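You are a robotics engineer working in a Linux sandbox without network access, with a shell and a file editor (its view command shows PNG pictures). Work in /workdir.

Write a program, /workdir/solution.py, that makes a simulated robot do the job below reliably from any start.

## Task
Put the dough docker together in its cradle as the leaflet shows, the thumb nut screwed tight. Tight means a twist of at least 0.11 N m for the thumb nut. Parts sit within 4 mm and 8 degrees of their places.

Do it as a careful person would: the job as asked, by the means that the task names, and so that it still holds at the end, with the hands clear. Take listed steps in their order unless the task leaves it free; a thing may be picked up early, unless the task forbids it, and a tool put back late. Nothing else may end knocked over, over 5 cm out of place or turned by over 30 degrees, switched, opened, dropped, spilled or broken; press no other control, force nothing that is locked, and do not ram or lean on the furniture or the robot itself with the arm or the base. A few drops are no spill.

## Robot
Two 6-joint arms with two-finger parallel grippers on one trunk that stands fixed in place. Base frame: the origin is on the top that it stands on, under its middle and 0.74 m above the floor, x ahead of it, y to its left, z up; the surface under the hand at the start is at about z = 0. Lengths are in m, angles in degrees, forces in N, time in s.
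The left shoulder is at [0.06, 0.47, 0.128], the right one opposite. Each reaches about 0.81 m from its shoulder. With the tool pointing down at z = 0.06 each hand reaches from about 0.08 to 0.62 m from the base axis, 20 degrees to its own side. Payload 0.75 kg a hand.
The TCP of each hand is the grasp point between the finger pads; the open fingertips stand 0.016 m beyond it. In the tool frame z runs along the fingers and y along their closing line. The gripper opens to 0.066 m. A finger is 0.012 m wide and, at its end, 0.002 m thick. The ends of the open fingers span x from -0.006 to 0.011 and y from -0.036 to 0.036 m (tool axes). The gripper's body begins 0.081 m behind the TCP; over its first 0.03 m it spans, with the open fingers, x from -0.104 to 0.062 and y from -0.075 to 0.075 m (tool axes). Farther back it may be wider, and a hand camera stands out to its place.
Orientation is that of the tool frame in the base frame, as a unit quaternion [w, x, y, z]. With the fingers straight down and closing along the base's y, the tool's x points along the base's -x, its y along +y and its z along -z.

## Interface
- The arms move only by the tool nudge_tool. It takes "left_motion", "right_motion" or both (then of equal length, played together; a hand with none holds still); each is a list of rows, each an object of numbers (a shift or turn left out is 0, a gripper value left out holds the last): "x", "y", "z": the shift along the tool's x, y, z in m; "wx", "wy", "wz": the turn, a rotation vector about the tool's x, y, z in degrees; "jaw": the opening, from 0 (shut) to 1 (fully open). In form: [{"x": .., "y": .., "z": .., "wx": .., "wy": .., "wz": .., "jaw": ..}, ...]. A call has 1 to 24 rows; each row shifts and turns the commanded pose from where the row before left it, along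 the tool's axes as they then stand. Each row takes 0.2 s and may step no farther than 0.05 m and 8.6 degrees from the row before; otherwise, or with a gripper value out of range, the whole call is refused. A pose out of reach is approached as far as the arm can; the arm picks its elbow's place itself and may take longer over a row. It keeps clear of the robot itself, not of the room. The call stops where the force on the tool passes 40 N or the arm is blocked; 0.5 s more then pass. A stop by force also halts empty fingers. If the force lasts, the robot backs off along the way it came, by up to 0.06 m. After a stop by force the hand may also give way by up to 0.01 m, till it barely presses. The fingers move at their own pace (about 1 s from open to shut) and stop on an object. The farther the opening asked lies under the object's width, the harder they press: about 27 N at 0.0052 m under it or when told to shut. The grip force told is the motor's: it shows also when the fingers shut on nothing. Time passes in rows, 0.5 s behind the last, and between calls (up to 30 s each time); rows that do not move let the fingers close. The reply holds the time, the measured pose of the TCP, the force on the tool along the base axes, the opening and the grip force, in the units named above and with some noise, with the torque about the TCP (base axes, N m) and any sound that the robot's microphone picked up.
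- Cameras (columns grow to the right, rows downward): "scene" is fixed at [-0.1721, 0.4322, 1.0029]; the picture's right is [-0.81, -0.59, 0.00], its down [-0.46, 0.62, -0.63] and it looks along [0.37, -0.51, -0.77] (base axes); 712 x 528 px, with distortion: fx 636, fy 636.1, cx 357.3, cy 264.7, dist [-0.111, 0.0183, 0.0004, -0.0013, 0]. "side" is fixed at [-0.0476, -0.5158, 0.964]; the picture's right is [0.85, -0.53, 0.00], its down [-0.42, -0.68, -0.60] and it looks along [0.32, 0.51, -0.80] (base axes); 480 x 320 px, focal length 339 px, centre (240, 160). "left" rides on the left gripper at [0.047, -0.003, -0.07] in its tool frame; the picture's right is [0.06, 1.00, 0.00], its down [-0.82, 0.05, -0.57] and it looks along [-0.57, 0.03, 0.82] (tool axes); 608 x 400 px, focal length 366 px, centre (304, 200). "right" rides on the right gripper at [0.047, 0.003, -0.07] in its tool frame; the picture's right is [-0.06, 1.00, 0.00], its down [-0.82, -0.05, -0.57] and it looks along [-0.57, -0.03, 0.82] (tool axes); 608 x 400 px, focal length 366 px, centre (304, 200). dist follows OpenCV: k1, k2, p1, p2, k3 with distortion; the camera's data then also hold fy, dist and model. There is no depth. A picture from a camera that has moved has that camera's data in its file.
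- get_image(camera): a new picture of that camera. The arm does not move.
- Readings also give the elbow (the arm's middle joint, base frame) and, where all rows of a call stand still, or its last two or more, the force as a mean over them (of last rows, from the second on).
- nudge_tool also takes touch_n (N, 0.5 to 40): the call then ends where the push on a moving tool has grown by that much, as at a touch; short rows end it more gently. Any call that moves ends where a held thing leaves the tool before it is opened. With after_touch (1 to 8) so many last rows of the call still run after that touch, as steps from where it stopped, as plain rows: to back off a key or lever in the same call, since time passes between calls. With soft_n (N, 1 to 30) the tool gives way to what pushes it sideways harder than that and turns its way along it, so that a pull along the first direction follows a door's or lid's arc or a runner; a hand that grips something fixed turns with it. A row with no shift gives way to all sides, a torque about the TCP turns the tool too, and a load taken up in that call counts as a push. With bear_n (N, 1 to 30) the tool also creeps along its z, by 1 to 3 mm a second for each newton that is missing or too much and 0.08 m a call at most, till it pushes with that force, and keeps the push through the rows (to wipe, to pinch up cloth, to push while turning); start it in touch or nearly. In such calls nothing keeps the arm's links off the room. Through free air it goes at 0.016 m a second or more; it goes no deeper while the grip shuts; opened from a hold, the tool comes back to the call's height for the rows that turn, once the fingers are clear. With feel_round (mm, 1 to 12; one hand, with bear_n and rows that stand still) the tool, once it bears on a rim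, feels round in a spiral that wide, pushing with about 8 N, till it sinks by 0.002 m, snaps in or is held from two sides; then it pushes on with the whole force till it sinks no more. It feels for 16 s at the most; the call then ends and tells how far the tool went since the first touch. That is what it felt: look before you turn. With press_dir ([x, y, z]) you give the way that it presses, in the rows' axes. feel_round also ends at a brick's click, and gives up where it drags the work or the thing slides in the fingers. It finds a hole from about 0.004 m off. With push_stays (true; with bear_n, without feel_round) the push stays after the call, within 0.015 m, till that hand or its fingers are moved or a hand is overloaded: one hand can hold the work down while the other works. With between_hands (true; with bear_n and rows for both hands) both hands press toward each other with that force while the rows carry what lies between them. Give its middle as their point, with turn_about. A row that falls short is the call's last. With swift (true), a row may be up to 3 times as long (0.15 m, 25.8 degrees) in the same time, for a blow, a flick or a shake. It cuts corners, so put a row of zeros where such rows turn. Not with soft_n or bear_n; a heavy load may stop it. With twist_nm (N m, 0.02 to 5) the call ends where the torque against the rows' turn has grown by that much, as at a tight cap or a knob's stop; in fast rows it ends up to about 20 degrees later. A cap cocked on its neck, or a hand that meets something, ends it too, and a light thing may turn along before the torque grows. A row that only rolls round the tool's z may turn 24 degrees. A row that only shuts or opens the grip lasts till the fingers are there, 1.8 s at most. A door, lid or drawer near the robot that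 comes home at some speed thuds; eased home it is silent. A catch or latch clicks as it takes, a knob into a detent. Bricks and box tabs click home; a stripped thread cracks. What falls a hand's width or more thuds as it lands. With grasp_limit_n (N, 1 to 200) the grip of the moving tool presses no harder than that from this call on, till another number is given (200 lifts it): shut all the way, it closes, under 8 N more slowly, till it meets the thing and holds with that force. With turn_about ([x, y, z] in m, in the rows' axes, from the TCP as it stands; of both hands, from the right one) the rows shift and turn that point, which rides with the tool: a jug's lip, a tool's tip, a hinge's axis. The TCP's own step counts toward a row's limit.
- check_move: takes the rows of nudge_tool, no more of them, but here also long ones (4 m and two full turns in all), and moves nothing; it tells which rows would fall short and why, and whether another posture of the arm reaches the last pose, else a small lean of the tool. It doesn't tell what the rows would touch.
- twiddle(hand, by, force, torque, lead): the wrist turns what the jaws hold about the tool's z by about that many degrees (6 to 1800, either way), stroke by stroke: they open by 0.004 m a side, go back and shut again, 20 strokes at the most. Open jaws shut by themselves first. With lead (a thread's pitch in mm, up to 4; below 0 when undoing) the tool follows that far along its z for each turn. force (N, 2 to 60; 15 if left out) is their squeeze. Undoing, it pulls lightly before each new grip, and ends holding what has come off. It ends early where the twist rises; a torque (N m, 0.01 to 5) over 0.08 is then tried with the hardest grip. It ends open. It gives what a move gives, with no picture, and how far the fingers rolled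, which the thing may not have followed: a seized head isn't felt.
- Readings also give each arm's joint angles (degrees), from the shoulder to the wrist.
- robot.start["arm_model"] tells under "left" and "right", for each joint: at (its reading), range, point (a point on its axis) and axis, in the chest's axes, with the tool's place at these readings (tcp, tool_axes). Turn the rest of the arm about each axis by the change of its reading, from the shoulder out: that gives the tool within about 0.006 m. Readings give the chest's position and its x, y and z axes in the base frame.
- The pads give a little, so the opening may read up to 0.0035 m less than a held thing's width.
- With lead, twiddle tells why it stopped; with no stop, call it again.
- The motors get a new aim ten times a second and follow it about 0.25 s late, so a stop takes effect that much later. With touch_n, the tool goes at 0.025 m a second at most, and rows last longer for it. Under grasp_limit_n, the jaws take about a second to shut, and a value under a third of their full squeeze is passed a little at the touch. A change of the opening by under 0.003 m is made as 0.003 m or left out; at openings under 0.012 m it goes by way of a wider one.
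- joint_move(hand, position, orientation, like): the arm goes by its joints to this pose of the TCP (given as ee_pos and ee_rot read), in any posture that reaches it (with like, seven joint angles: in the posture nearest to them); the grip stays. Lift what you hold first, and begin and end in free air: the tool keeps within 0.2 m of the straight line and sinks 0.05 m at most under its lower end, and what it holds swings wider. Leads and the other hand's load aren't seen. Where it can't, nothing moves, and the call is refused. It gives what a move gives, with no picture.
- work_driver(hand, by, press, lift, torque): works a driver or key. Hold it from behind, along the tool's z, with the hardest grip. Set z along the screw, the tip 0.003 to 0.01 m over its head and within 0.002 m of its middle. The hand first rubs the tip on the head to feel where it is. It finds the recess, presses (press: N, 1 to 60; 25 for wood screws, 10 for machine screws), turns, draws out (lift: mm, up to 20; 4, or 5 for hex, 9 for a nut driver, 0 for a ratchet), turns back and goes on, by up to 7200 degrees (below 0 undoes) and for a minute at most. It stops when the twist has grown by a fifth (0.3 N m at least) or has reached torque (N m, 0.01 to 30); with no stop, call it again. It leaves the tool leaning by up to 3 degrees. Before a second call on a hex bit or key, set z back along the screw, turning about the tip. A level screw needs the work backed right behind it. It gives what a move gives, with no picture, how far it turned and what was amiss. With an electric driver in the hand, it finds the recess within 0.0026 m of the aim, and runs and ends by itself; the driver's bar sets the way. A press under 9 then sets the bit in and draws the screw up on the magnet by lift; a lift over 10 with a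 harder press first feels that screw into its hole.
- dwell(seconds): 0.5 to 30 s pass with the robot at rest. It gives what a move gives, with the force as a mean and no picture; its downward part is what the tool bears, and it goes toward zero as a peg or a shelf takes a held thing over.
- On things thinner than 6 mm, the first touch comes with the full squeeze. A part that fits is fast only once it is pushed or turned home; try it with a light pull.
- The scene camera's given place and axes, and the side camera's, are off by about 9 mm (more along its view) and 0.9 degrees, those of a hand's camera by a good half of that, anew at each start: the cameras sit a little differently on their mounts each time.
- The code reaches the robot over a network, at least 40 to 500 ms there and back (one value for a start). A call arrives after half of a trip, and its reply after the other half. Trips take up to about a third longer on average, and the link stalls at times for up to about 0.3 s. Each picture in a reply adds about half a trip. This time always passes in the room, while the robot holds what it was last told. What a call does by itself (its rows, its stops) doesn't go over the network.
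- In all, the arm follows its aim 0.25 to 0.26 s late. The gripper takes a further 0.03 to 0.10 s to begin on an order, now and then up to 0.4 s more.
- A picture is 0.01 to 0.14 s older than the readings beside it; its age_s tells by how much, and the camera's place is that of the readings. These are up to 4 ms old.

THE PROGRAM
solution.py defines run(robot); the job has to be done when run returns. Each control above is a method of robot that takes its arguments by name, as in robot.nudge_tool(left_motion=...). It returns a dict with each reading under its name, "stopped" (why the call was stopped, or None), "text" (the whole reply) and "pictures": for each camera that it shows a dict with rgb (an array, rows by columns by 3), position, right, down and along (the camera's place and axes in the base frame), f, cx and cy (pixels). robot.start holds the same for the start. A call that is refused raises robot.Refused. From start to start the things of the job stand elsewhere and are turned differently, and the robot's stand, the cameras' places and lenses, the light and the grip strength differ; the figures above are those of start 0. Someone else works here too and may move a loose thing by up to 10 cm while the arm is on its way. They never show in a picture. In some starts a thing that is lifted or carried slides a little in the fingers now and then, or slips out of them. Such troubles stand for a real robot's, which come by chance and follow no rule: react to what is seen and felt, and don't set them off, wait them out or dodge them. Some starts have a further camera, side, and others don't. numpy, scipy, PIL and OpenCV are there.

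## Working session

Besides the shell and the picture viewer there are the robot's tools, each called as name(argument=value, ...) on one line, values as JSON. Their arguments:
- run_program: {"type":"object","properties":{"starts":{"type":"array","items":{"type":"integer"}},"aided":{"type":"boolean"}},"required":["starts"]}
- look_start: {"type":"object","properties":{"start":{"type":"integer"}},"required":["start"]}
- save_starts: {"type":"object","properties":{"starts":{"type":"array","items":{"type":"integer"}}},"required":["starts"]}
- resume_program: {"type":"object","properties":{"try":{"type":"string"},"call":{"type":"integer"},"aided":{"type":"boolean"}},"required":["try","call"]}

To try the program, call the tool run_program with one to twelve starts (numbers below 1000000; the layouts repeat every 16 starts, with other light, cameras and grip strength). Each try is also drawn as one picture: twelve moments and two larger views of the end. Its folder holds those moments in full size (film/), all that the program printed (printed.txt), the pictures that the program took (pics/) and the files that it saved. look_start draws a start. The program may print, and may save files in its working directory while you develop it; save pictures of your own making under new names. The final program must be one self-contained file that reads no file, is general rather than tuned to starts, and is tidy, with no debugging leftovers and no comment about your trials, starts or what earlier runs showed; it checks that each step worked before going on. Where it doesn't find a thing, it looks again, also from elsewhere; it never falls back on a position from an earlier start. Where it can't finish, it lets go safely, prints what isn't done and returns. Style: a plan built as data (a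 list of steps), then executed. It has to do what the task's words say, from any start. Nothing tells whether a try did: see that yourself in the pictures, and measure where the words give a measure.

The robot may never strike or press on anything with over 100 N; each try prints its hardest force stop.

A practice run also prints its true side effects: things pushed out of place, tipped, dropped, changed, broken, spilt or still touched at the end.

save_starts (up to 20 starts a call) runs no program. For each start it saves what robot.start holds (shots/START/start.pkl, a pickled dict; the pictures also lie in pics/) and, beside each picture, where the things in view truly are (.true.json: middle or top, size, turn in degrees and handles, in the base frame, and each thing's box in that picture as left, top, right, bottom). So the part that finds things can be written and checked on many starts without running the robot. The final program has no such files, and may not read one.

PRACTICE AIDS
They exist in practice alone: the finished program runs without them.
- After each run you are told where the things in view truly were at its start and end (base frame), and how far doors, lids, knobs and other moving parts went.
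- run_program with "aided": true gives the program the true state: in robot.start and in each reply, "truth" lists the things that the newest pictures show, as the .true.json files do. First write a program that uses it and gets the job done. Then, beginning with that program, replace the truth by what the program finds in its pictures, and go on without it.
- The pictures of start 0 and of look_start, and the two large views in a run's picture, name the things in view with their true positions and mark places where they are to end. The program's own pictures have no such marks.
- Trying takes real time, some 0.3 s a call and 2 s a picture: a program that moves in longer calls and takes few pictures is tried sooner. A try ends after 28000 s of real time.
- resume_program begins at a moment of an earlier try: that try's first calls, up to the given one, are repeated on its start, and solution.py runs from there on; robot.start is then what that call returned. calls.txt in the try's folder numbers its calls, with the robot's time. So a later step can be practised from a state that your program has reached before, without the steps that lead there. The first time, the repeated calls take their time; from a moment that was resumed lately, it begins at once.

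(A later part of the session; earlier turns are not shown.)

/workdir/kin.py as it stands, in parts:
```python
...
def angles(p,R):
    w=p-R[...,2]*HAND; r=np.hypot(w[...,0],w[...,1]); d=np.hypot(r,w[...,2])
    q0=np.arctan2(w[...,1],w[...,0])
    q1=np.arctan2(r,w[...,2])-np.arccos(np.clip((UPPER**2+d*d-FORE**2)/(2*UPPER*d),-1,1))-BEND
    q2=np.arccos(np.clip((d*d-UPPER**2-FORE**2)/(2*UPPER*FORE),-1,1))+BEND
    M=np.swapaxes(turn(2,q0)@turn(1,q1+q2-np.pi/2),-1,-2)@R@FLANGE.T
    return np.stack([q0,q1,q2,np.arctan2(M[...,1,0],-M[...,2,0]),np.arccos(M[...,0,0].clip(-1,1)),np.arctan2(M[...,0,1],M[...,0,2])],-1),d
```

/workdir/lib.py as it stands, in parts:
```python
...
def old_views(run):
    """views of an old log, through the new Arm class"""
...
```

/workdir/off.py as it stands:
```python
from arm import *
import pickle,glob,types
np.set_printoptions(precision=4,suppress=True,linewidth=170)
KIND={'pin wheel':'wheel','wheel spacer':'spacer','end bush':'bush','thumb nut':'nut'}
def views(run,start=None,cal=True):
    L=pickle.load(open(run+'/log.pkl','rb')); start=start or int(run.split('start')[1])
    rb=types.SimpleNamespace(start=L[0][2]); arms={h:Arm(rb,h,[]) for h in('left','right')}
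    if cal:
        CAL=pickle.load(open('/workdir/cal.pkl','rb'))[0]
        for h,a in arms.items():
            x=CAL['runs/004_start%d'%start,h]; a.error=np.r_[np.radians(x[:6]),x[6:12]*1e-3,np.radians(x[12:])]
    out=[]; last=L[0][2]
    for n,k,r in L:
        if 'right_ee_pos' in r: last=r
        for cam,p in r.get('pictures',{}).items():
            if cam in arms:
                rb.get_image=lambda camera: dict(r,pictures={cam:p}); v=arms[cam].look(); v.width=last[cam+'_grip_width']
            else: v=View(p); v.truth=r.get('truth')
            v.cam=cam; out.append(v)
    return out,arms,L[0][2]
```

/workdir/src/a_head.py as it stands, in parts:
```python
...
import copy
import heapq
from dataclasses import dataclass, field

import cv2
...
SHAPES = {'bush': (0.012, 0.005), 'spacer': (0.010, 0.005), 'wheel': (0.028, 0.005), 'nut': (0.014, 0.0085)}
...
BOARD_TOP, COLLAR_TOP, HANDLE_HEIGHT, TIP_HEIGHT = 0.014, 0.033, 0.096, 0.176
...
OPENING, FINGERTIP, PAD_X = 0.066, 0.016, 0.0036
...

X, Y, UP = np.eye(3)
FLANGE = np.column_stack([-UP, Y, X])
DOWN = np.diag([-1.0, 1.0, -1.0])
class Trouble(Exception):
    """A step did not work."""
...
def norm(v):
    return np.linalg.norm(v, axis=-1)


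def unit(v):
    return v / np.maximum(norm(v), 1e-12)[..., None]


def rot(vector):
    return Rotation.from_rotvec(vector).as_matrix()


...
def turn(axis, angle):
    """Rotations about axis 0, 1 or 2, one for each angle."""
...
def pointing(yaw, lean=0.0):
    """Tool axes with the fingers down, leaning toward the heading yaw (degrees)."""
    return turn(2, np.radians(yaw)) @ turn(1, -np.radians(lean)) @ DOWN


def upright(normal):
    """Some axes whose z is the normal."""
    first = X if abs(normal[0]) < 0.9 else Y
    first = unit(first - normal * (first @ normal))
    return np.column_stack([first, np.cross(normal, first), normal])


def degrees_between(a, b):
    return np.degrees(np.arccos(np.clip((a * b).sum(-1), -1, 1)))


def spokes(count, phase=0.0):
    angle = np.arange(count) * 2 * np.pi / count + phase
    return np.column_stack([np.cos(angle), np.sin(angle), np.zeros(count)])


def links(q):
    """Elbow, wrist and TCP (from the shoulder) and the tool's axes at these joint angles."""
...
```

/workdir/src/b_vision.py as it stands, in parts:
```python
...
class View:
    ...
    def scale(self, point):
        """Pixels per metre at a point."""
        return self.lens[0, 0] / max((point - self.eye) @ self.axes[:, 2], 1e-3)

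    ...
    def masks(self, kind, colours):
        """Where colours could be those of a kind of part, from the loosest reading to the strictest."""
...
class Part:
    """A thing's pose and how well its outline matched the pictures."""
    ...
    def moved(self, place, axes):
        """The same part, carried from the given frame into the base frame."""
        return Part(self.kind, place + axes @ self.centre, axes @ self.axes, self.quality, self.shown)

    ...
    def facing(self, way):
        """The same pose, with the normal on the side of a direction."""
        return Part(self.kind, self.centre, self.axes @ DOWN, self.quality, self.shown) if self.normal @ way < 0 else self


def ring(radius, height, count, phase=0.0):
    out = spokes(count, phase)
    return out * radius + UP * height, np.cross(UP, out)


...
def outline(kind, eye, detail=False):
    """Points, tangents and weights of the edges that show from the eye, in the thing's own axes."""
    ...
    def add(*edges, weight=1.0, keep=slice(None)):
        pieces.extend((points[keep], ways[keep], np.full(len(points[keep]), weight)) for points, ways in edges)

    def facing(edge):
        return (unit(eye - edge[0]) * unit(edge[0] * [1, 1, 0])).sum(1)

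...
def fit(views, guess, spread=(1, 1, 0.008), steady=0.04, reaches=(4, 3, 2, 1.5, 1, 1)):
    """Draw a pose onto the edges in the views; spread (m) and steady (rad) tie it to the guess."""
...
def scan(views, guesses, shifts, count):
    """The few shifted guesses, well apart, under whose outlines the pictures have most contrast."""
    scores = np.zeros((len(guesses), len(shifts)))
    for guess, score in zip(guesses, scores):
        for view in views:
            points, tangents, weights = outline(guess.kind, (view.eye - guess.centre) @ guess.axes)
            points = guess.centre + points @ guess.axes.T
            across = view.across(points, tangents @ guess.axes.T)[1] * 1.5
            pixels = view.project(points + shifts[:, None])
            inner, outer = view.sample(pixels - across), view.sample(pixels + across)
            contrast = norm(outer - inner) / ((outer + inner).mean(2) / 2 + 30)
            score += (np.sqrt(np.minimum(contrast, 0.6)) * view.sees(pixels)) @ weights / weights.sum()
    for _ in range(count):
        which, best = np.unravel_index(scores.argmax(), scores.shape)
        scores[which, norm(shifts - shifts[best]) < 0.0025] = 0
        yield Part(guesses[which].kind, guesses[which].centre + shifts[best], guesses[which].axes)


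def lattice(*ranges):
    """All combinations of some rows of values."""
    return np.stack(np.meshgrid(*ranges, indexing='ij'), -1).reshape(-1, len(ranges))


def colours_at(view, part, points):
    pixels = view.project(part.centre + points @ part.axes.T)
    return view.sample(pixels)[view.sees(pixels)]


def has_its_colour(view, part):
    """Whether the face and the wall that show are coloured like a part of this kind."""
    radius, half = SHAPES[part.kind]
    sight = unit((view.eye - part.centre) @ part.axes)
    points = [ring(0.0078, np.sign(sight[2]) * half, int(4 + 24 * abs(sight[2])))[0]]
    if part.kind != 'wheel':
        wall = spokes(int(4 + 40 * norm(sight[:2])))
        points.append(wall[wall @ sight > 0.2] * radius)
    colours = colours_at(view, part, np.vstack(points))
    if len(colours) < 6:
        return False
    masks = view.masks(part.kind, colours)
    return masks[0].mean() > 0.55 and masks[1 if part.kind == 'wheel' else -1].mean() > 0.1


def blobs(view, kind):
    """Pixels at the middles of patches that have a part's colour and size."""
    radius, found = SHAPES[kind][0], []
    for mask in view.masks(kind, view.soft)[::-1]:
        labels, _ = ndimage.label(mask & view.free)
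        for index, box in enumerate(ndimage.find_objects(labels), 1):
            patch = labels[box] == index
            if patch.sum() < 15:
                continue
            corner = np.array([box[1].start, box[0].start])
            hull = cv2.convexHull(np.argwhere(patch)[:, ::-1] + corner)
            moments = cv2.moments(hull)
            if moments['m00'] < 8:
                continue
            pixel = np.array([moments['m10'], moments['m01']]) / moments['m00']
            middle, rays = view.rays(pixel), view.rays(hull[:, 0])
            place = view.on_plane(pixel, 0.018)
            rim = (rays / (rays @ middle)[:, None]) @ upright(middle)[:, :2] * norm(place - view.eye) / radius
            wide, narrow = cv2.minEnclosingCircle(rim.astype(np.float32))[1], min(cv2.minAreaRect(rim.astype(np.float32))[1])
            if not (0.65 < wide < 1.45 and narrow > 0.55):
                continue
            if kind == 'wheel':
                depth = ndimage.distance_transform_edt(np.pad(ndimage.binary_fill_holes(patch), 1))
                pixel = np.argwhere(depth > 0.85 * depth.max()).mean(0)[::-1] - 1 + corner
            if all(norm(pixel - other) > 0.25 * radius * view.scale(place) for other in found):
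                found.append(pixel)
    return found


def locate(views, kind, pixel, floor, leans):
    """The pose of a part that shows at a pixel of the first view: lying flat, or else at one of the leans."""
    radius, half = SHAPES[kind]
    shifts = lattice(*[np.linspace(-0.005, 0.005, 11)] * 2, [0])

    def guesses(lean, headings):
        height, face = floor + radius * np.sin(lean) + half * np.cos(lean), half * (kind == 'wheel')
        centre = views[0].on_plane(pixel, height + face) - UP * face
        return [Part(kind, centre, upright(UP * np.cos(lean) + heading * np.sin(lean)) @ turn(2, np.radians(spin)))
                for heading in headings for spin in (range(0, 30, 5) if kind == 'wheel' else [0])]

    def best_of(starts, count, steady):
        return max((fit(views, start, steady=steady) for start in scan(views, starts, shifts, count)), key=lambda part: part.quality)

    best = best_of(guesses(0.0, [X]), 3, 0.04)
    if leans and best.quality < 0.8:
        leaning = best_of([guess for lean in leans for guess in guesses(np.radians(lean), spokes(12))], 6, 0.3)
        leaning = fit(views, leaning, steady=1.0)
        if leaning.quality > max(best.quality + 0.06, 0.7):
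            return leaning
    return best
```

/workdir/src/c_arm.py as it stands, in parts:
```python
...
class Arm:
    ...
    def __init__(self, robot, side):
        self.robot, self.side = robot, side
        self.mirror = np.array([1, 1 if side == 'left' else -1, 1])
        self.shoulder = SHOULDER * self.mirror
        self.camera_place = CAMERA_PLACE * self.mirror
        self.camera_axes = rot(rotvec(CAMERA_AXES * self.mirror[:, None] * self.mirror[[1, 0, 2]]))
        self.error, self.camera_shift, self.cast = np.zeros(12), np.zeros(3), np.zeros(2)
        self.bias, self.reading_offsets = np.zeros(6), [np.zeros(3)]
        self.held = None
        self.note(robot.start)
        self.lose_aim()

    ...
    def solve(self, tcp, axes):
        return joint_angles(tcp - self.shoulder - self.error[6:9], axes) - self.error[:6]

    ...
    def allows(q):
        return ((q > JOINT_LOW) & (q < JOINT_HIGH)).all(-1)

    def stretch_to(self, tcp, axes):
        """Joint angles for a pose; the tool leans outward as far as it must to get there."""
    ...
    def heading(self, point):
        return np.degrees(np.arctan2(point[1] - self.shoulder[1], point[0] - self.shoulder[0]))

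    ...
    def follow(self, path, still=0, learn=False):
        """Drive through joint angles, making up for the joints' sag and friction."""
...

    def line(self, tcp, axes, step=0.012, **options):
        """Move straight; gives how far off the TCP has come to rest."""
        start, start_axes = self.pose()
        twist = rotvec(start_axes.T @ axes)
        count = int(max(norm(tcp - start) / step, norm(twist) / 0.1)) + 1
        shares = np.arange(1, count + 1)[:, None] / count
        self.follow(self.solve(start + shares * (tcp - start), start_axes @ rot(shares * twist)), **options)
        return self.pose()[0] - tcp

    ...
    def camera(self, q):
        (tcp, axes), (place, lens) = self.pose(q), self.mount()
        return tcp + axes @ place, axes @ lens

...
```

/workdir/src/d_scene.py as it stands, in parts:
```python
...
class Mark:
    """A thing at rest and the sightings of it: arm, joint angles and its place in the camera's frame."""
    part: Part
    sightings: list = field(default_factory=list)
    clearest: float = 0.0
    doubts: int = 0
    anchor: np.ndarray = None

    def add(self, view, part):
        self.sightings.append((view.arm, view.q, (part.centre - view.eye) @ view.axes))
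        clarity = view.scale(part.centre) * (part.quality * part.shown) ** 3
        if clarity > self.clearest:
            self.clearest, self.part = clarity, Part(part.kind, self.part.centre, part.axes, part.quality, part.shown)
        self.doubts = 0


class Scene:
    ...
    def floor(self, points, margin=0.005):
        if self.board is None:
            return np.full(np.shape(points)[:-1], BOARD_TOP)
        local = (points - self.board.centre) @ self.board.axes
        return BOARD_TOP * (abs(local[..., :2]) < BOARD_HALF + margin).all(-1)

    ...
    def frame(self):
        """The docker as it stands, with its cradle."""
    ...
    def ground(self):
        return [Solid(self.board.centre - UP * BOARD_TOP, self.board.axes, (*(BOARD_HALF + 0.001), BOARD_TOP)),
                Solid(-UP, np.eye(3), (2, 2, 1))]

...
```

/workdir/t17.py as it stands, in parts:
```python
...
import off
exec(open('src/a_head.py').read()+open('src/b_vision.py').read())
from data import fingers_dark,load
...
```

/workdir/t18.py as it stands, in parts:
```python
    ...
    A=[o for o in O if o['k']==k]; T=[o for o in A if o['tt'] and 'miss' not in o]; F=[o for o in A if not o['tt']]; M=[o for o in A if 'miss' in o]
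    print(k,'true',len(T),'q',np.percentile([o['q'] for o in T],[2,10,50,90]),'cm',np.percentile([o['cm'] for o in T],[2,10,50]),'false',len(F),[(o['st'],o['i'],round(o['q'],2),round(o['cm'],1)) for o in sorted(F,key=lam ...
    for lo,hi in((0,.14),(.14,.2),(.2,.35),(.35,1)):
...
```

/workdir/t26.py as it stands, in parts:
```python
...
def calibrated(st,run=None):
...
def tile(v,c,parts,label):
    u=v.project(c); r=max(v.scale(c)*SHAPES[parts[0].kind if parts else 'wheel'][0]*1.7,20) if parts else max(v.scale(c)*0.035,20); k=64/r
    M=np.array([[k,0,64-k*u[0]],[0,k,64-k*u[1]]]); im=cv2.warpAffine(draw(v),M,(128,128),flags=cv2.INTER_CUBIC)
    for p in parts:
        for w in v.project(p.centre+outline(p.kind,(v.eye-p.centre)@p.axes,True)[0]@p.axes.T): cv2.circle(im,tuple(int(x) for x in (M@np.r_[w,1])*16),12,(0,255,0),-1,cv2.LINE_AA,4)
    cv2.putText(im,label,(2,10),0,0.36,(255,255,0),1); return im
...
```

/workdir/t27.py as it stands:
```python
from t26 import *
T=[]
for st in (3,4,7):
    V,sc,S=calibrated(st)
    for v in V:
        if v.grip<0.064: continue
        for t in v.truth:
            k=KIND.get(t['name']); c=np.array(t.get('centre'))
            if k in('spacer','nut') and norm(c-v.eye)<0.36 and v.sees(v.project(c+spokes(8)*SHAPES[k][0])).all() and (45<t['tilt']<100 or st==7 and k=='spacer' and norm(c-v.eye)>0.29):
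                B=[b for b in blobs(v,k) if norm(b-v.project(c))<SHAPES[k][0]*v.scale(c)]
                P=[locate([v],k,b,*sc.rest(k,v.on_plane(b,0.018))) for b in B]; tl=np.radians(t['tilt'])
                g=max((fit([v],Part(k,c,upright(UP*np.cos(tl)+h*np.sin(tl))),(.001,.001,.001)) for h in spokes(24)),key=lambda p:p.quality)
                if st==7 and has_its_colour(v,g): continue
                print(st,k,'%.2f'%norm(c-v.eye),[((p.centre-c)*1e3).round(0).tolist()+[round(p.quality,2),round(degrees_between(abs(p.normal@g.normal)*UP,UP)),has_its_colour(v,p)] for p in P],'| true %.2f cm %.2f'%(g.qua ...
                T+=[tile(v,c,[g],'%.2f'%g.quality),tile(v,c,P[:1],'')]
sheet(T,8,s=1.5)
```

View /workdir/v/m.png

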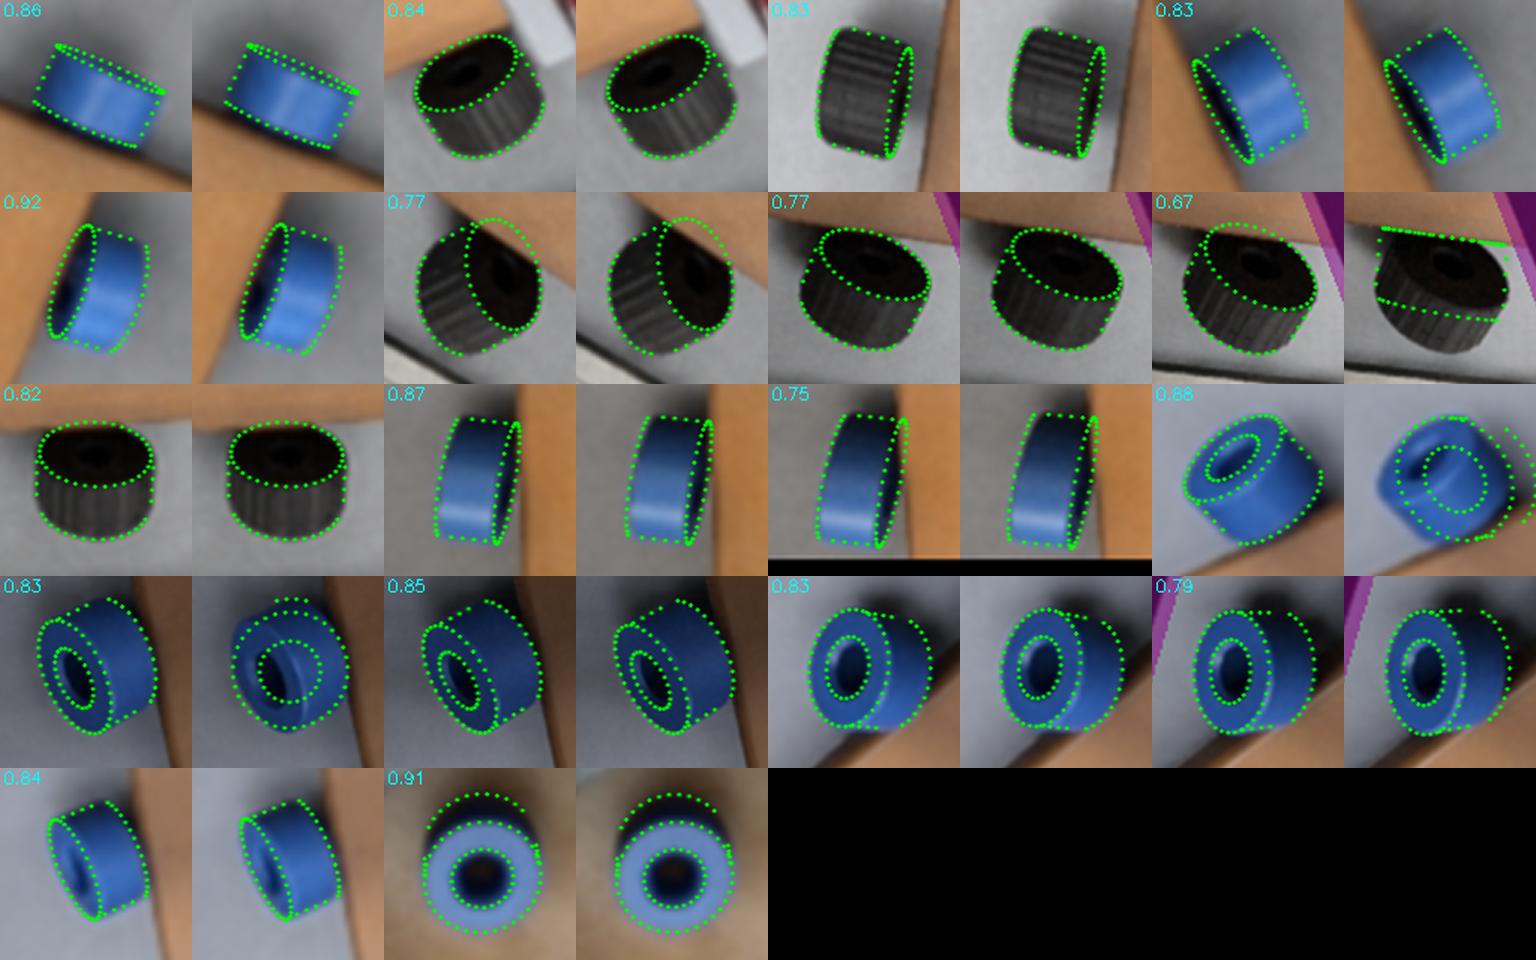

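```bash
cd /workdir && python3 - <<'E'
s=open('src/b_vision.py').read()
a=s.index('def has_its_colour'); b=s.index('def blobs')
s=s[:a]+'''def has_its_colour(view, part):
    """Whether the face and the wall that show are coloured like a part of this kind."""
    radius, half = SHAPES[part.kind]
    sight, out = unit((view.eye - part.centre) @ part.axes), spokes(24)
    face = colours_at(view, part, out * 0.0078 + UP * np.sign(sight[2]) * half)
    wall = colours_at(view, part, out[out @ unit(sight * [1, 1, 0]) > 0.2] * min(radius, HUB))
    main = face if abs(sight[2]) > 0.4 else wall
    telling = view.masks(part.kind, np.vstack([face, wall]))[1 if part.kind == 'wheel' else -1]
    return len(main) > 5 and view.masks(part.kind, main)[0].mean() > 0.6 and telling.mean() > 0.08


def top_of(view, part):
    """Which way a nut's closed top faces, the longer the surer: its other face has a dark hole."""
    sight = unit(view.eye - part.centre) @ part.normal
    middle, around = (colours_at(view, part, np.vstack([ring(radius, np.sign(sight) * SHAPES['nut'][1], 12)[0] for radius in radii]))
                      for radii in ((0.001, 0.002, 0.003), (0.007, 0.008, 0.009)))
    if min(len(middle), len(around)) < 30:
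        return np.zeros(3)
    plain = np.clip((np.median(middle) + 1) / (np.median(around) + 1) - 0.8, -0.2, 0.2)
    return part.normal * plain * sight ** 3 * view.scale(part.centre)


'''+s[b:]
s=s.replace("points, tangents, weights = outline(guess.kind, (view.eye - guess.centre) @ guess.axes)\n            points = guess.centre","points, tangents, weights = outline(guess.kind, (view.eye - guess.centre) @ guess.axes, True)\n            points = guess.centre")
s=s.replace("spokes(12))], 6, 0.3)","spokes(12))], 10, 0.3)")
open('src/b_vision.py','w').write(s)
s=open('src/d_scene.py').read()
s=s.replace('''    clearest: float = 0.0
''','''    clearest: float = 0.0
    top: np.ndarray = field(default_factory=lambda: 1e-3 * UP)
''')
s=s.replace('''        self.doubts = 0

''','''        if part.kind == 'nut':
            self.top = self.top + top_of(view, part)
        self.part, self.doubts = self.part.facing(self.top), 0

''')
open('src/d_scene.py','w').write(s)
E
cat >> t27.py <<'E'
for st in (1,3,4,7,11,13):
    V,sc,S=calibrated(st); o=[]
    for v in V:
        for t in v.truth:
            if t['name']=='thumb nut' and v.grip>0.064:
                p=fit([v],Part('nut',np.array(t['centre']),upright(X if t['tilt']>45 else UP)),(.001,.001,.001))
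                if p.shown>0.8 and p.quality>0.6: o.append(round(float(top_of(v,p)@p.normal)))
    print(st,o)
E
python3 t27.py | sed 's/np.float64//g;s/np.//g' | cut -c1-110; python3 t26.py
```

```text
3 spacer 0.32 [[-1.0, -1.0, 5.0, (0.86), 1, True_]] | true 0.86 cm 1.00 [-1.    0.01 -0.  ] (0.0, (25, 50, 90)
3 nut 0.36 [[-1.0, -0.0, 0.0, (0.84), 1, True_]] | true 0.84 cm 1.00 [ 1.   -0.01  0.  ] (0.0, (25, 50, 90))
3 nut 0.31 [[0.0, -0.0, -2.0, (0.83), 0, True_]] | true 0.83 cm 1.00 [-1.   -0.01  0.02] (0.0, (25, 50, 90))
3 spacer 0.30 [[-0.0, -0.0, 0.0, (0.83), 0, True_]] | true 0.83 cm 1.00 [1.   0.02 0.  ] (0.0, (25, 50, 90))
3 spacer 0.31 [[2.0, -2.0, 5.0, (0.91), 2, True_]] | true 0.92 cm 1.00 [-1.    0.01  0.05] (0.0, (25, 50, 90))
3 nut 0.31 [[-1.0, -1.0, -0.0, (0.76), 0, True_]] | true 0.77 cm 1.00 [-1.   -0.   -0.01] (0.0, (25, 50, 90))
3 nut 0.22 [[-0.0, -0.0, -0.0, (0.76), 0, True_]] | true 0.77 cm 1.00 [-1.   -0.01  0.  ] (0.0, (25, 50, 90))
3 nut 0.19 [[-10.0, -6.0, 4.0, (0.73), 42, True_]] | true 0.67 cm 1.00 [1.   0.02 0.  ] (0.0, (25, 50, 90))
3 nut 0.35 [[-0.0, -1.0, -0.0, (0.82), 1, True_]] | true 0.82 cm 1.00 [1.   0.01 0.01] (0.0, (25, 50, 90))
3 spacer 0.29 [[1.0, 5.0, 3.0, (0.85), 1, True_]] | true 0.87 cm 1.00 [-1.    0.01  0.01] (0.0, (25, 50, 90))
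3 spacer 0.26 [[1.0, 5.0, 3.0, (0.77), 2, True_]] | true 0.75 cm 1.00 [-1.    0.01  0.02] (0.0, (25, 50, 90))
4 spacer 0.35 [[-3.0, 1.0, 4.0, (0.89), 1, True_]] | true 0.88 cm 1.00 [ 0.01 -0.8   0.6 ] (0.0, (25, 50, 90))
4 spacer 0.17 [[-2.0, 0.0, 2.0, (0.83), 1, True_]] | true 0.83 cm 1.00 [ 0.02 -0.79  0.61] (0.0, (25, 50, 90))
4 spacer 0.13 [[-1.0, 0.0, 1.0, (0.86), 0, True_]] | true 0.85 cm 1.00 [ 0.02 -0.79  0.61] (0.0, (25, 50, 90))
4 spacer 0.21 [[-0.0, 0.0, -1.0, (0.84), 1, True_]] | true 0.83 cm 1.00 [ 0.   -0.8   0.61] (0.0, (25, 50, 90)
4 spacer 0.18 [[-3.0, -0.0, 2.0, (0.75), 3, True_]] | true 0.79 cm 1.00 [ 0.02 -0.79  0.61] (0.0, (25, 50, 90)
4 spacer 0.34 [[-4.0, 1.0, 4.0, (0.88), 2, True_]] | true 0.84 cm 1.00 [ 0.01 -0.8   0.6 ] (0.0, (25, 50, 90))
7 spacer 0.30 [[0.0, 1.0, -2.0, (0.93), 0, False_]] | true 0.91 cm 0.00 [-0.01 -0.01  1.  ] (0.014, (25, 50, 9
1 [77, 86, 150, 201, 150, 99, 122, 27, 45, 52]
3 [50, 73, 38, 1, 81, 71, 66, 59, 116, 49, 0, 11]
4 [64, 82, 117, 197, 111, 187, 139, 74, 43, 33, 76]
7 [93, 101, 174, 220, 130, 107, 34, 392, 451, 203, 45, 53]
11 [36, 23, 51, 93, 95, 168, 192, 164, 102, 154, 109, 411, 409]
13 [56, 43, 89, 114, 52, 72, 89, 162, 91, 166, 108, 75, 238]
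false 8 missed 12 good 815 [0.38, 0.37, 0.43, 0.47, 0.35, 0.45]
bush 122 [0.7549 0.8145 0.8883] range bias -0.0009717645213113826 -0.0005306558479280999 0.010876821359204737
spacer 297 [0.7613 0.8351 0.928 ] range bias 0.0012069416194307324 0.006575390398704196 0.00938228977949285
wheel 328 [0.6989 0.8069 0.9062] range bias 0.00012381099051107723 0.005671768527228004 0.005609982437856883
nut 68 [0.7408 0.8205 0.9156] range bias 0.006447501426248504 0.005046917497735637 0.007514756426859752
```

```bash
cd /workdir && sed -i "s/\[1 if part.kind == 'wheel' else -1\]/[{'spacer': 0, 'wheel': 1}.get(part.kind, -1)]/" src/b_vision.py && cat > src/e_plan.py <<'E'
# ---------------------------------------------------------------- choosing poses and ways

def hand_spheres(opening, held=None):
    """Spheres (x, y, z, radius) in the tool frame that cover the hand and what it holds."""
    spheres = [(x, y, -0.096, 0.02) for x in (-0.015, 0.015) for y in np.linspace(-0.062, 0.062, 9)]
    spheres += [(0.051, y, -0.08, 0.017) for y in (-0.013, 0, 0.013)] + [(0.04, 0, -0.107, 0.025)]
    spheres += [(x, y, -0.115, 0.024) for x in (-0.048, -0.068, -0.087) for y in (-0.006, 0.006)]
    spheres += [(0, 0, z, 0.05) for z in (-0.14, -0.17, -0.2)]
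    for depth in (0.0017, 0.005, 0.009, 0.0145, 0.021, 0.029, 0.039, 0.052, 0.068, 0.085):
        radius, half = 0.0015 + 0.125 * depth, min(0.005 + 0.366 * depth, 0.03)
        spheres += [(PAD_X + x * (half - radius), y * (opening / 2 + radius), FINGERTIP - depth, radius + 0.03 * depth)
                    for x in (-1, 0, 1) for y in (-1, 1)]
    if held:
        radius, half = SHAPES[held.kind]
        points = np.vstack([spokes(12), spokes(6) / 2]) * (radius - half)
        spheres += [(*point, half) for point in held.centre + points @ held.axes.T]
    return np.array(spheres)


def room(arm, q, spheres, solids):
    """The least gap between the solids and the hand or forearm, at each set of joint angles."""
    elbow, wrist, tcp, axes = links(q + arm.error[:6])
    forearm = wrist[..., None, :] + (elbow - wrist)[..., None, :] * np.linspace(0.12, 1, 7)[:, None]
    points = np.concatenate([tcp[..., None, :] + spheres[:, :3] @ axes.swapaxes(-1, -2), forearm], -2)
    points, radii = points + arm.shoulder + arm.error[6:9], np.r_[spheres[:, 3], [0.045] * 7]
    least = np.full(q.shape[:-1], 0.03)
    for solid in solids:
        if (solid.gap(points[..., ::7, :]) < 0.09).any():
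            least = np.minimum(least, (solid.gap(points) - radii).min(-1))
    return least


def lean_of(axes):
    return degrees_between(axes[..., 2], -UP)


def stage_of(arm, held, threader):
    """How often a part that is held like this has still to be laid down before it can be threaded."""
    tilt = degrees_between(held.normal, -UP)
    tilt = tilt if held.kind == 'nut' else np.minimum(tilt, 180 - tilt)
    return int(tilt > 10 or arm is not threader) + int(tilt > 52)


@dataclass(eq=False)
class Pose:
    """A pose of a hand at work, and what speaks against it."""
    arm: Arm
    tcp: np.ndarray
    axes: np.ndarray
    cost: float
    opening: float = OPENING
    stage: int = 0

    def back(self, distance):
        return self.tcp - self.axes[:, 2] * distance


class Planner:
    """Chooses grasps, places to lay parts down, and free ways between them."""

    def __init__(self, scene):
        self.scene = scene

    @property
    def threader(self):
        return min(self.scene.arms, key=lambda arm: norm(self.scene.foot - arm.shoulder))

    def rank(self, arm, tcp, axes, cost, stops, opening, obstacles, limit=np.inf, slack=0.0):
        """The poses, cheapest first, that the arm reaches with room to spare at all the stops about them."""
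        q = arm.solve(tcp[:, None] + stops, axes[:, None])
        cost = cost + 0.01 * lean_of(axes) + 0.15 * abs(q[:, 0, 5]) + 0.2 * abs(q[:, 0, 3])
        cost = cost + 3 * np.maximum(0.65 - q[..., 2].min(1), 0) + 3 * np.maximum(q[..., 4].max(1) - 2.03, 0)
        order = np.argsort(cost)
        order = order[(arm.allows(q - 0.02) & arm.allows(q + 0.02)).all(1)[order]]
        spheres, poses = hand_spheres(opening), []
        for batch in np.split(order, range(32, len(order), 32)):
            if not len(batch) or cost[batch[0]] > limit:
                break
            beside, below = (room(arm, q[batch], spheres, solids).min(1) for solids in (obstacles, self.scene.ground()))
            total = cost[batch] + 5e4 * np.maximum(0.01 - beside, 0) ** 2 + 1e3 * np.maximum(0.001 - below, 0)
            poses += [Pose(arm, tcp[i], axes[i], price, opening)
                      for i, price, free in zip(batch, total, (beside > 0.001) & (below > 0.0002)) if free]
            limit = min([limit] + [pose.cost + slack for pose in poses])
        return sorted(poses, key=lambda pose: pose.cost)

    def grasp(self, part, ignore=None, under=3, keep=None):
        """The best grasp of a part that leaves it at a stage under the given one, or None."""
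        radius, half = SHAPES[part.kind]
        spins = turn(2, np.radians(np.arange(15, 360, 30) if part.kind == 'wheel' else np.arange(0, 360, 10)))
        depth = min(half - 0.0012, 0.0058)
        holds = [(turn(1, np.radians(tilt)) @ DOWN, 2 * radius, depths, 0.025 * min(abs(tilt), 180 - abs(tilt)))
                 for tilt in (0, 15, -15, 30, -30, 45, -45, 135, -135, 180) for depths in [(depth, 0.002, 0.0005)]]
        holds += [(turn(0, np.pi / 2), 2 * half, (0.003, -0.003), 0.0)]
        obstacles, best = self.scene.obstacles(ignore), None
        for hold, width, depths, penalty in holds:
            axes = part.axes @ spins @ hold
            axes = axes[lean_of(axes) < 60]
            for arm, depth, gap in itertools.product(self.scene.arms, depths, (0.012, 0.006)):
                stage = stage_of(arm, Part(part.kind, part.centre, hold.T), self.threader)
                cost = 2.5 * stage + penalty + 150 * (depths[0] - depth) + 80 * (0.012 - gap) + 2 * abs(axes[:, 2, 1])
                if keep:
                    cost = cost + 0.2 * norm((axes - keep.axes).reshape(-1, 9)) + 0.5 * (arm is not keep.arm)
                if stage >= under or not len(axes) or (best and cost.min() > best.cost):
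                    continue
                tcp = part.centre - axes @ [0.0 if part.kind == 'nut' else 0.003, 0, FINGERTIP - depth]
                stops = np.stack([axes[:, :, 2] * -back for back in (0, NEAR, STANDOFF)] + [0 * tcp + UP * LIFT], 1)
                for pose in self.rank(arm, tcp, axes, cost, stops, min(width + gap, OPENING), obstacles, best.cost if best else np.inf)[:1]:
                    if best is None or pose.cost < best.cost:
                        best, pose.stage = pose, stage
        return best

    def landing(self, arm):
        """Where and how to lay the held part down so that it can be taken up again in a better way."""
        scene, held = self.scene, arm.held
        stage, (radius, half) = max(stage_of(arm, held, self.threader), 1), SHAPES[held.kind]
        held = held if held.kind == 'nut' else held.facing(-UP)
        rests, height = ([np.eye(3)], half) if stage == 1 else ([upright(way) for way in spokes(12)], radius)
        axes = np.concatenate([rest @ turn(2, np.radians(np.arange(0, 360, 15))) @ held.axes.T for rest in rests])
        axes = axes[lean_of(axes) < (60 if stage == 1 else lean_of(axes).min() + 8)]
        spots = lattice(np.arange(0.1, 0.5, 0.0125), np.arange(-0.4, 0.4, 0.0125), [0])
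        spots = spots[scene.floor(spots, radius + 0.02) == scene.floor(spots, -radius - 0.006)]
        spots[:, 2] = scene.floor(spots) + height
        obstacles = scene.obstacles()
        space = np.min([solid.gap(spots + UP * up) for solid in obstacles for up in (0, 0.07)], 0) - radius
        beyond = sum(np.maximum(norm((spots - hand.shoulder)[:, :2]) - 0.55, 0) for hand in (arm, self.threader))
        cost = 40 * np.maximum(0.05 - space, 0) + 20 * beyond + 2 * norm(spots - arm.pose()[0])
        tried = []
        for index in np.argsort(np.where(space > 0.012, cost, np.inf))[:150]:
            if any(norm(spots[index] - spot) < 0.02 for spot in tried):
                continue
            tried.append(spots[index])
            drops = np.repeat([0.001, 0.003, 0.006], len(axes))
            turns = np.tile(axes, (3, 1, 1))
            tcp = spots[index] + UP * drops[:, None] - turns @ held.centre
            stops = np.stack([turns[:, :, 2] * -back for back in (0, NEAR, STANDOFF)], 1)
            for pose in self.rank(arm, tcp, turns, 300 * drops, stops, min(arm.width + 0.01, OPENING), obstacles, slack=stage - 1)[:1 if stage == 1 else 12]:
                laid = held.moved(pose.tcp, pose.axes)
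                after = self.grasp(Part(held.kind, spots[index], laid.axes), under=stage)
                if after and after.cost < 4 * stage - 1:
                    return pose
        raise Trouble(f'there is no room to lay the {held.kind} down')

    def on_axle(self, arm, roll=0.0, keep=None):
        """The tool's axes that set the held part square to the axle, a wheel with a pin toward the handle."""
        scene, held = self.scene, arm.held.facing(-UP)
        axle = unit(scene.tip - scene.foot)
        square = rot(np.cross(UP, axle)) @ scene.board.axes
        axes = square @ turn(2, np.radians(np.arange(0, 360, 30 if held.kind == 'wheel' else 10))) @ held.axes.T
        tcp = scene.on_axle(TIP_HEIGHT + SHAPES[held.kind][1] + HOVER) - axes @ held.centre
        drop = TIP_HEIGHT + SHAPES[held.kind][1] + HOVER - self.release_height(held)
        stops = np.tile(-axle * np.linspace(0, drop, 5)[:, None], (len(tcp), 1, 1))
        cost = 0.5 * abs(arm.solve(tcp, axes)[:, 5] - roll)
        poses = self.rank(arm, tcp, axes, cost, stops, min(arm.width + 0.008, OPENING), scene.frame()[:6])
        if not poses:
            raise Trouble('the hand cannot get over the axle')
        return poses[0]

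    def release_height(self, held):
        """Where a part is let go: just over its seat, or as low as the tip lets the hand's body come."""
        return max(self.scene.stack_top + SHAPES[held.kind][1] + 0.002, TIP_HEIGHT - 0.069 - held.centre[2])

    def vantage(self, arm, point, distance, yaw):
        """Joint angles that have a point in clear view at some distance from the camera."""
        axes = pointing(arm.heading(point) + yaw)
        for _ in range(3):
            q = arm.stretch_to(point - axes @ (arm.camera_place + np.array([-0.458, 0, 0.889]) * distance), axes)
            axes = arm.pose(q)[1]
        return q

    def is_free(self, arm, q, gap=0.012):
        return arm.allows(q) and room(arm, q, hand_spheres(arm.width, arm.held), self.scene.obstacles() + self.scene.ground()) > gap

    def route(self, arm, goal):
        """Corners of a short way to the goal that keeps its distance from everything."""
        spheres, solids = hand_spheres(arm.width, arm.held), self.scene.obstacles() + self.scene.ground()
        nodes = [arm.home]
        for tcp, axes in map(arm.pose, (arm.q, goal)):
            inward = unit((arm.shoulder - tcp) * [1, 1, 0])
            places = [tcp - axes[:, 2] * back for back in (0.03, 0.07)]
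            places += [np.r_[tcp[:2], height] + inward * pull for height in (0.1, 0.16, 0.225, 0.27) for pull in (0, 0.08)
                       if height > tcp[2] + 0.01]
            nodes += [arm.stretch_to(place, axes) for place in places]
        nodes = np.array([arm.q, goal] + [q for q in nodes if self.is_free(arm, q, 0.002)])
        gaps = room(arm, nodes, spheres, solids)
        queue, done = [(0.0, 0.0, True, (0,))], set()
        while queue:
            _, cost, checked, way = heapq.heappop(queue)
            if way[-1] in done:
                continue
            if not checked:
                along = room(arm, joint_line(*nodes[list(way[-2:])], 0.008), spheres, solids)
                if along.min() > min(0.014, gaps[list(way[-2:])].min() - 0.002):
                    cost += 2 * np.maximum(0.02 - along, 0).sum()
                    heapq.heappush(queue, (cost + sweep(nodes[way[-1]], goal), cost, True, way))
                continue
            if way[-1] == 1:
                return nodes[list(way[1:])]
            done.add(way[-1])
            for index in set(range(len(nodes))) - done:
                further = cost + sweep(nodes[way[-1]], nodes[index]) + 0.03
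                heapq.heappush(queue, (further + sweep(nodes[index], goal), further, False, way + (index,)))
        raise Trouble(f'the {arm.side} arm has no free way')
E
python3 - <<'E'
s=open('/workdir/src/a_head.py').read()
s=s.replace("import heapq\n","import heapq\nimport itertools\n")
s=s.replace('''X, Y, UP = np.eye(3)
''','''# Distances at which the hand stops to look, lifts to, and waits over the tip.
STANDOFF, NEAR, LIFT, HOVER = 0.045, 0.018, 0.03, 0.004
# Where the right hand first looks from (x, y, yaw, lean); the left one mirrors it.
SURVEY = [(0.3, -0.08, 50, 15), (0.3, -0.15, -20, 0), (0.22, -0.05, -60, 0), (0.15, -0.12, 25, -10),
          (0.2, -0.3, 50, -10), (0.3, -0.25, 70, -10), (0.4, -0.25, 115, 0)]
SURVEY_HEIGHT = 0.245

X, Y, UP = np.eye(3)
''')
s+='''

def sweep(start, end):
    """About how far the hand's parts travel between two sets of joint angles."""
    return norm((end - start) * [0.5, 0.55, 0.45, 0.22, 0.22, 0.13])


def joint_line(start, end, step):
    return np.linspace(start, end, int(sweep(start, end) / step) + 2)[1:]
'''
open('/workdir/src/a_head.py','w').write(s.replace('\n\n\n\n','\n\n\n'))
s=open('/workdir/src/c_arm.py').read()
s=s.replace('''        self.held = None
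''','''        self.home = self.solve(np.array([0.27, 0.47, 0.27]) * self.mirror, pointing(0))
        self.held = None
''')
s=s.replace('''    def line(self''','''    def travel(self, corners):
        """Go from corner to corner in joint space, pausing at each so as not to cut it."""
        path = []
        for start, end in zip([self.q, *corners], corners):
            path += [*joint_line(start, end, 0.028), end]
        self.follow(path, still=1)

    def line(self''')
open('/workdir/src/c_arm.py','w').write(s)
E
python3 - <<'E'
import pickle,numpy as np,sys
sys.path.insert(0,'/workdir')
import os; os.chdir('/workdir')
from lib import *
V,arms,S=old_views('runs/004_start1')
for v in [v for v in V if v.arm is arms['right']][:7]:
    p,R=v.arm.pose(v.q); print(p, np.degrees(np.arctan2(-R[1,0],-R[0,0])).round(), lean_of(R).round(), np.degrees(v.q).round())
E
```

```text
[ 0.198  -0.3038  0.2433] 50.0 11.0 [ 50. -20. 108.  -0. 103.   0.]
[ 0.151  -0.1224  0.2428] 25.0 11.0 [ 71.   5.  81.   7. 102.  47.]
[ 0.2989 -0.2474  0.2413] 72.0 11.0 [ 46.   1.  88.  -4. 102. -27.]
[ 0.299  -0.1526  0.2316] -27.0 2.0 [53.  9. 79.  0. 95. 80.]
[ 0.3967 -0.25    0.2314] 113.0 1.0 [ 33.   9.  77.   0.  95. -79.]
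[ 0.2201 -0.0526  0.2305] -61.0 1.0 [ 69.  19.  64.   0.  99. 130.]
[ 0.2992 -0.0773  0.2262] 58.0 13.0 [59. 11. 77.  0. 79.  1.]
```

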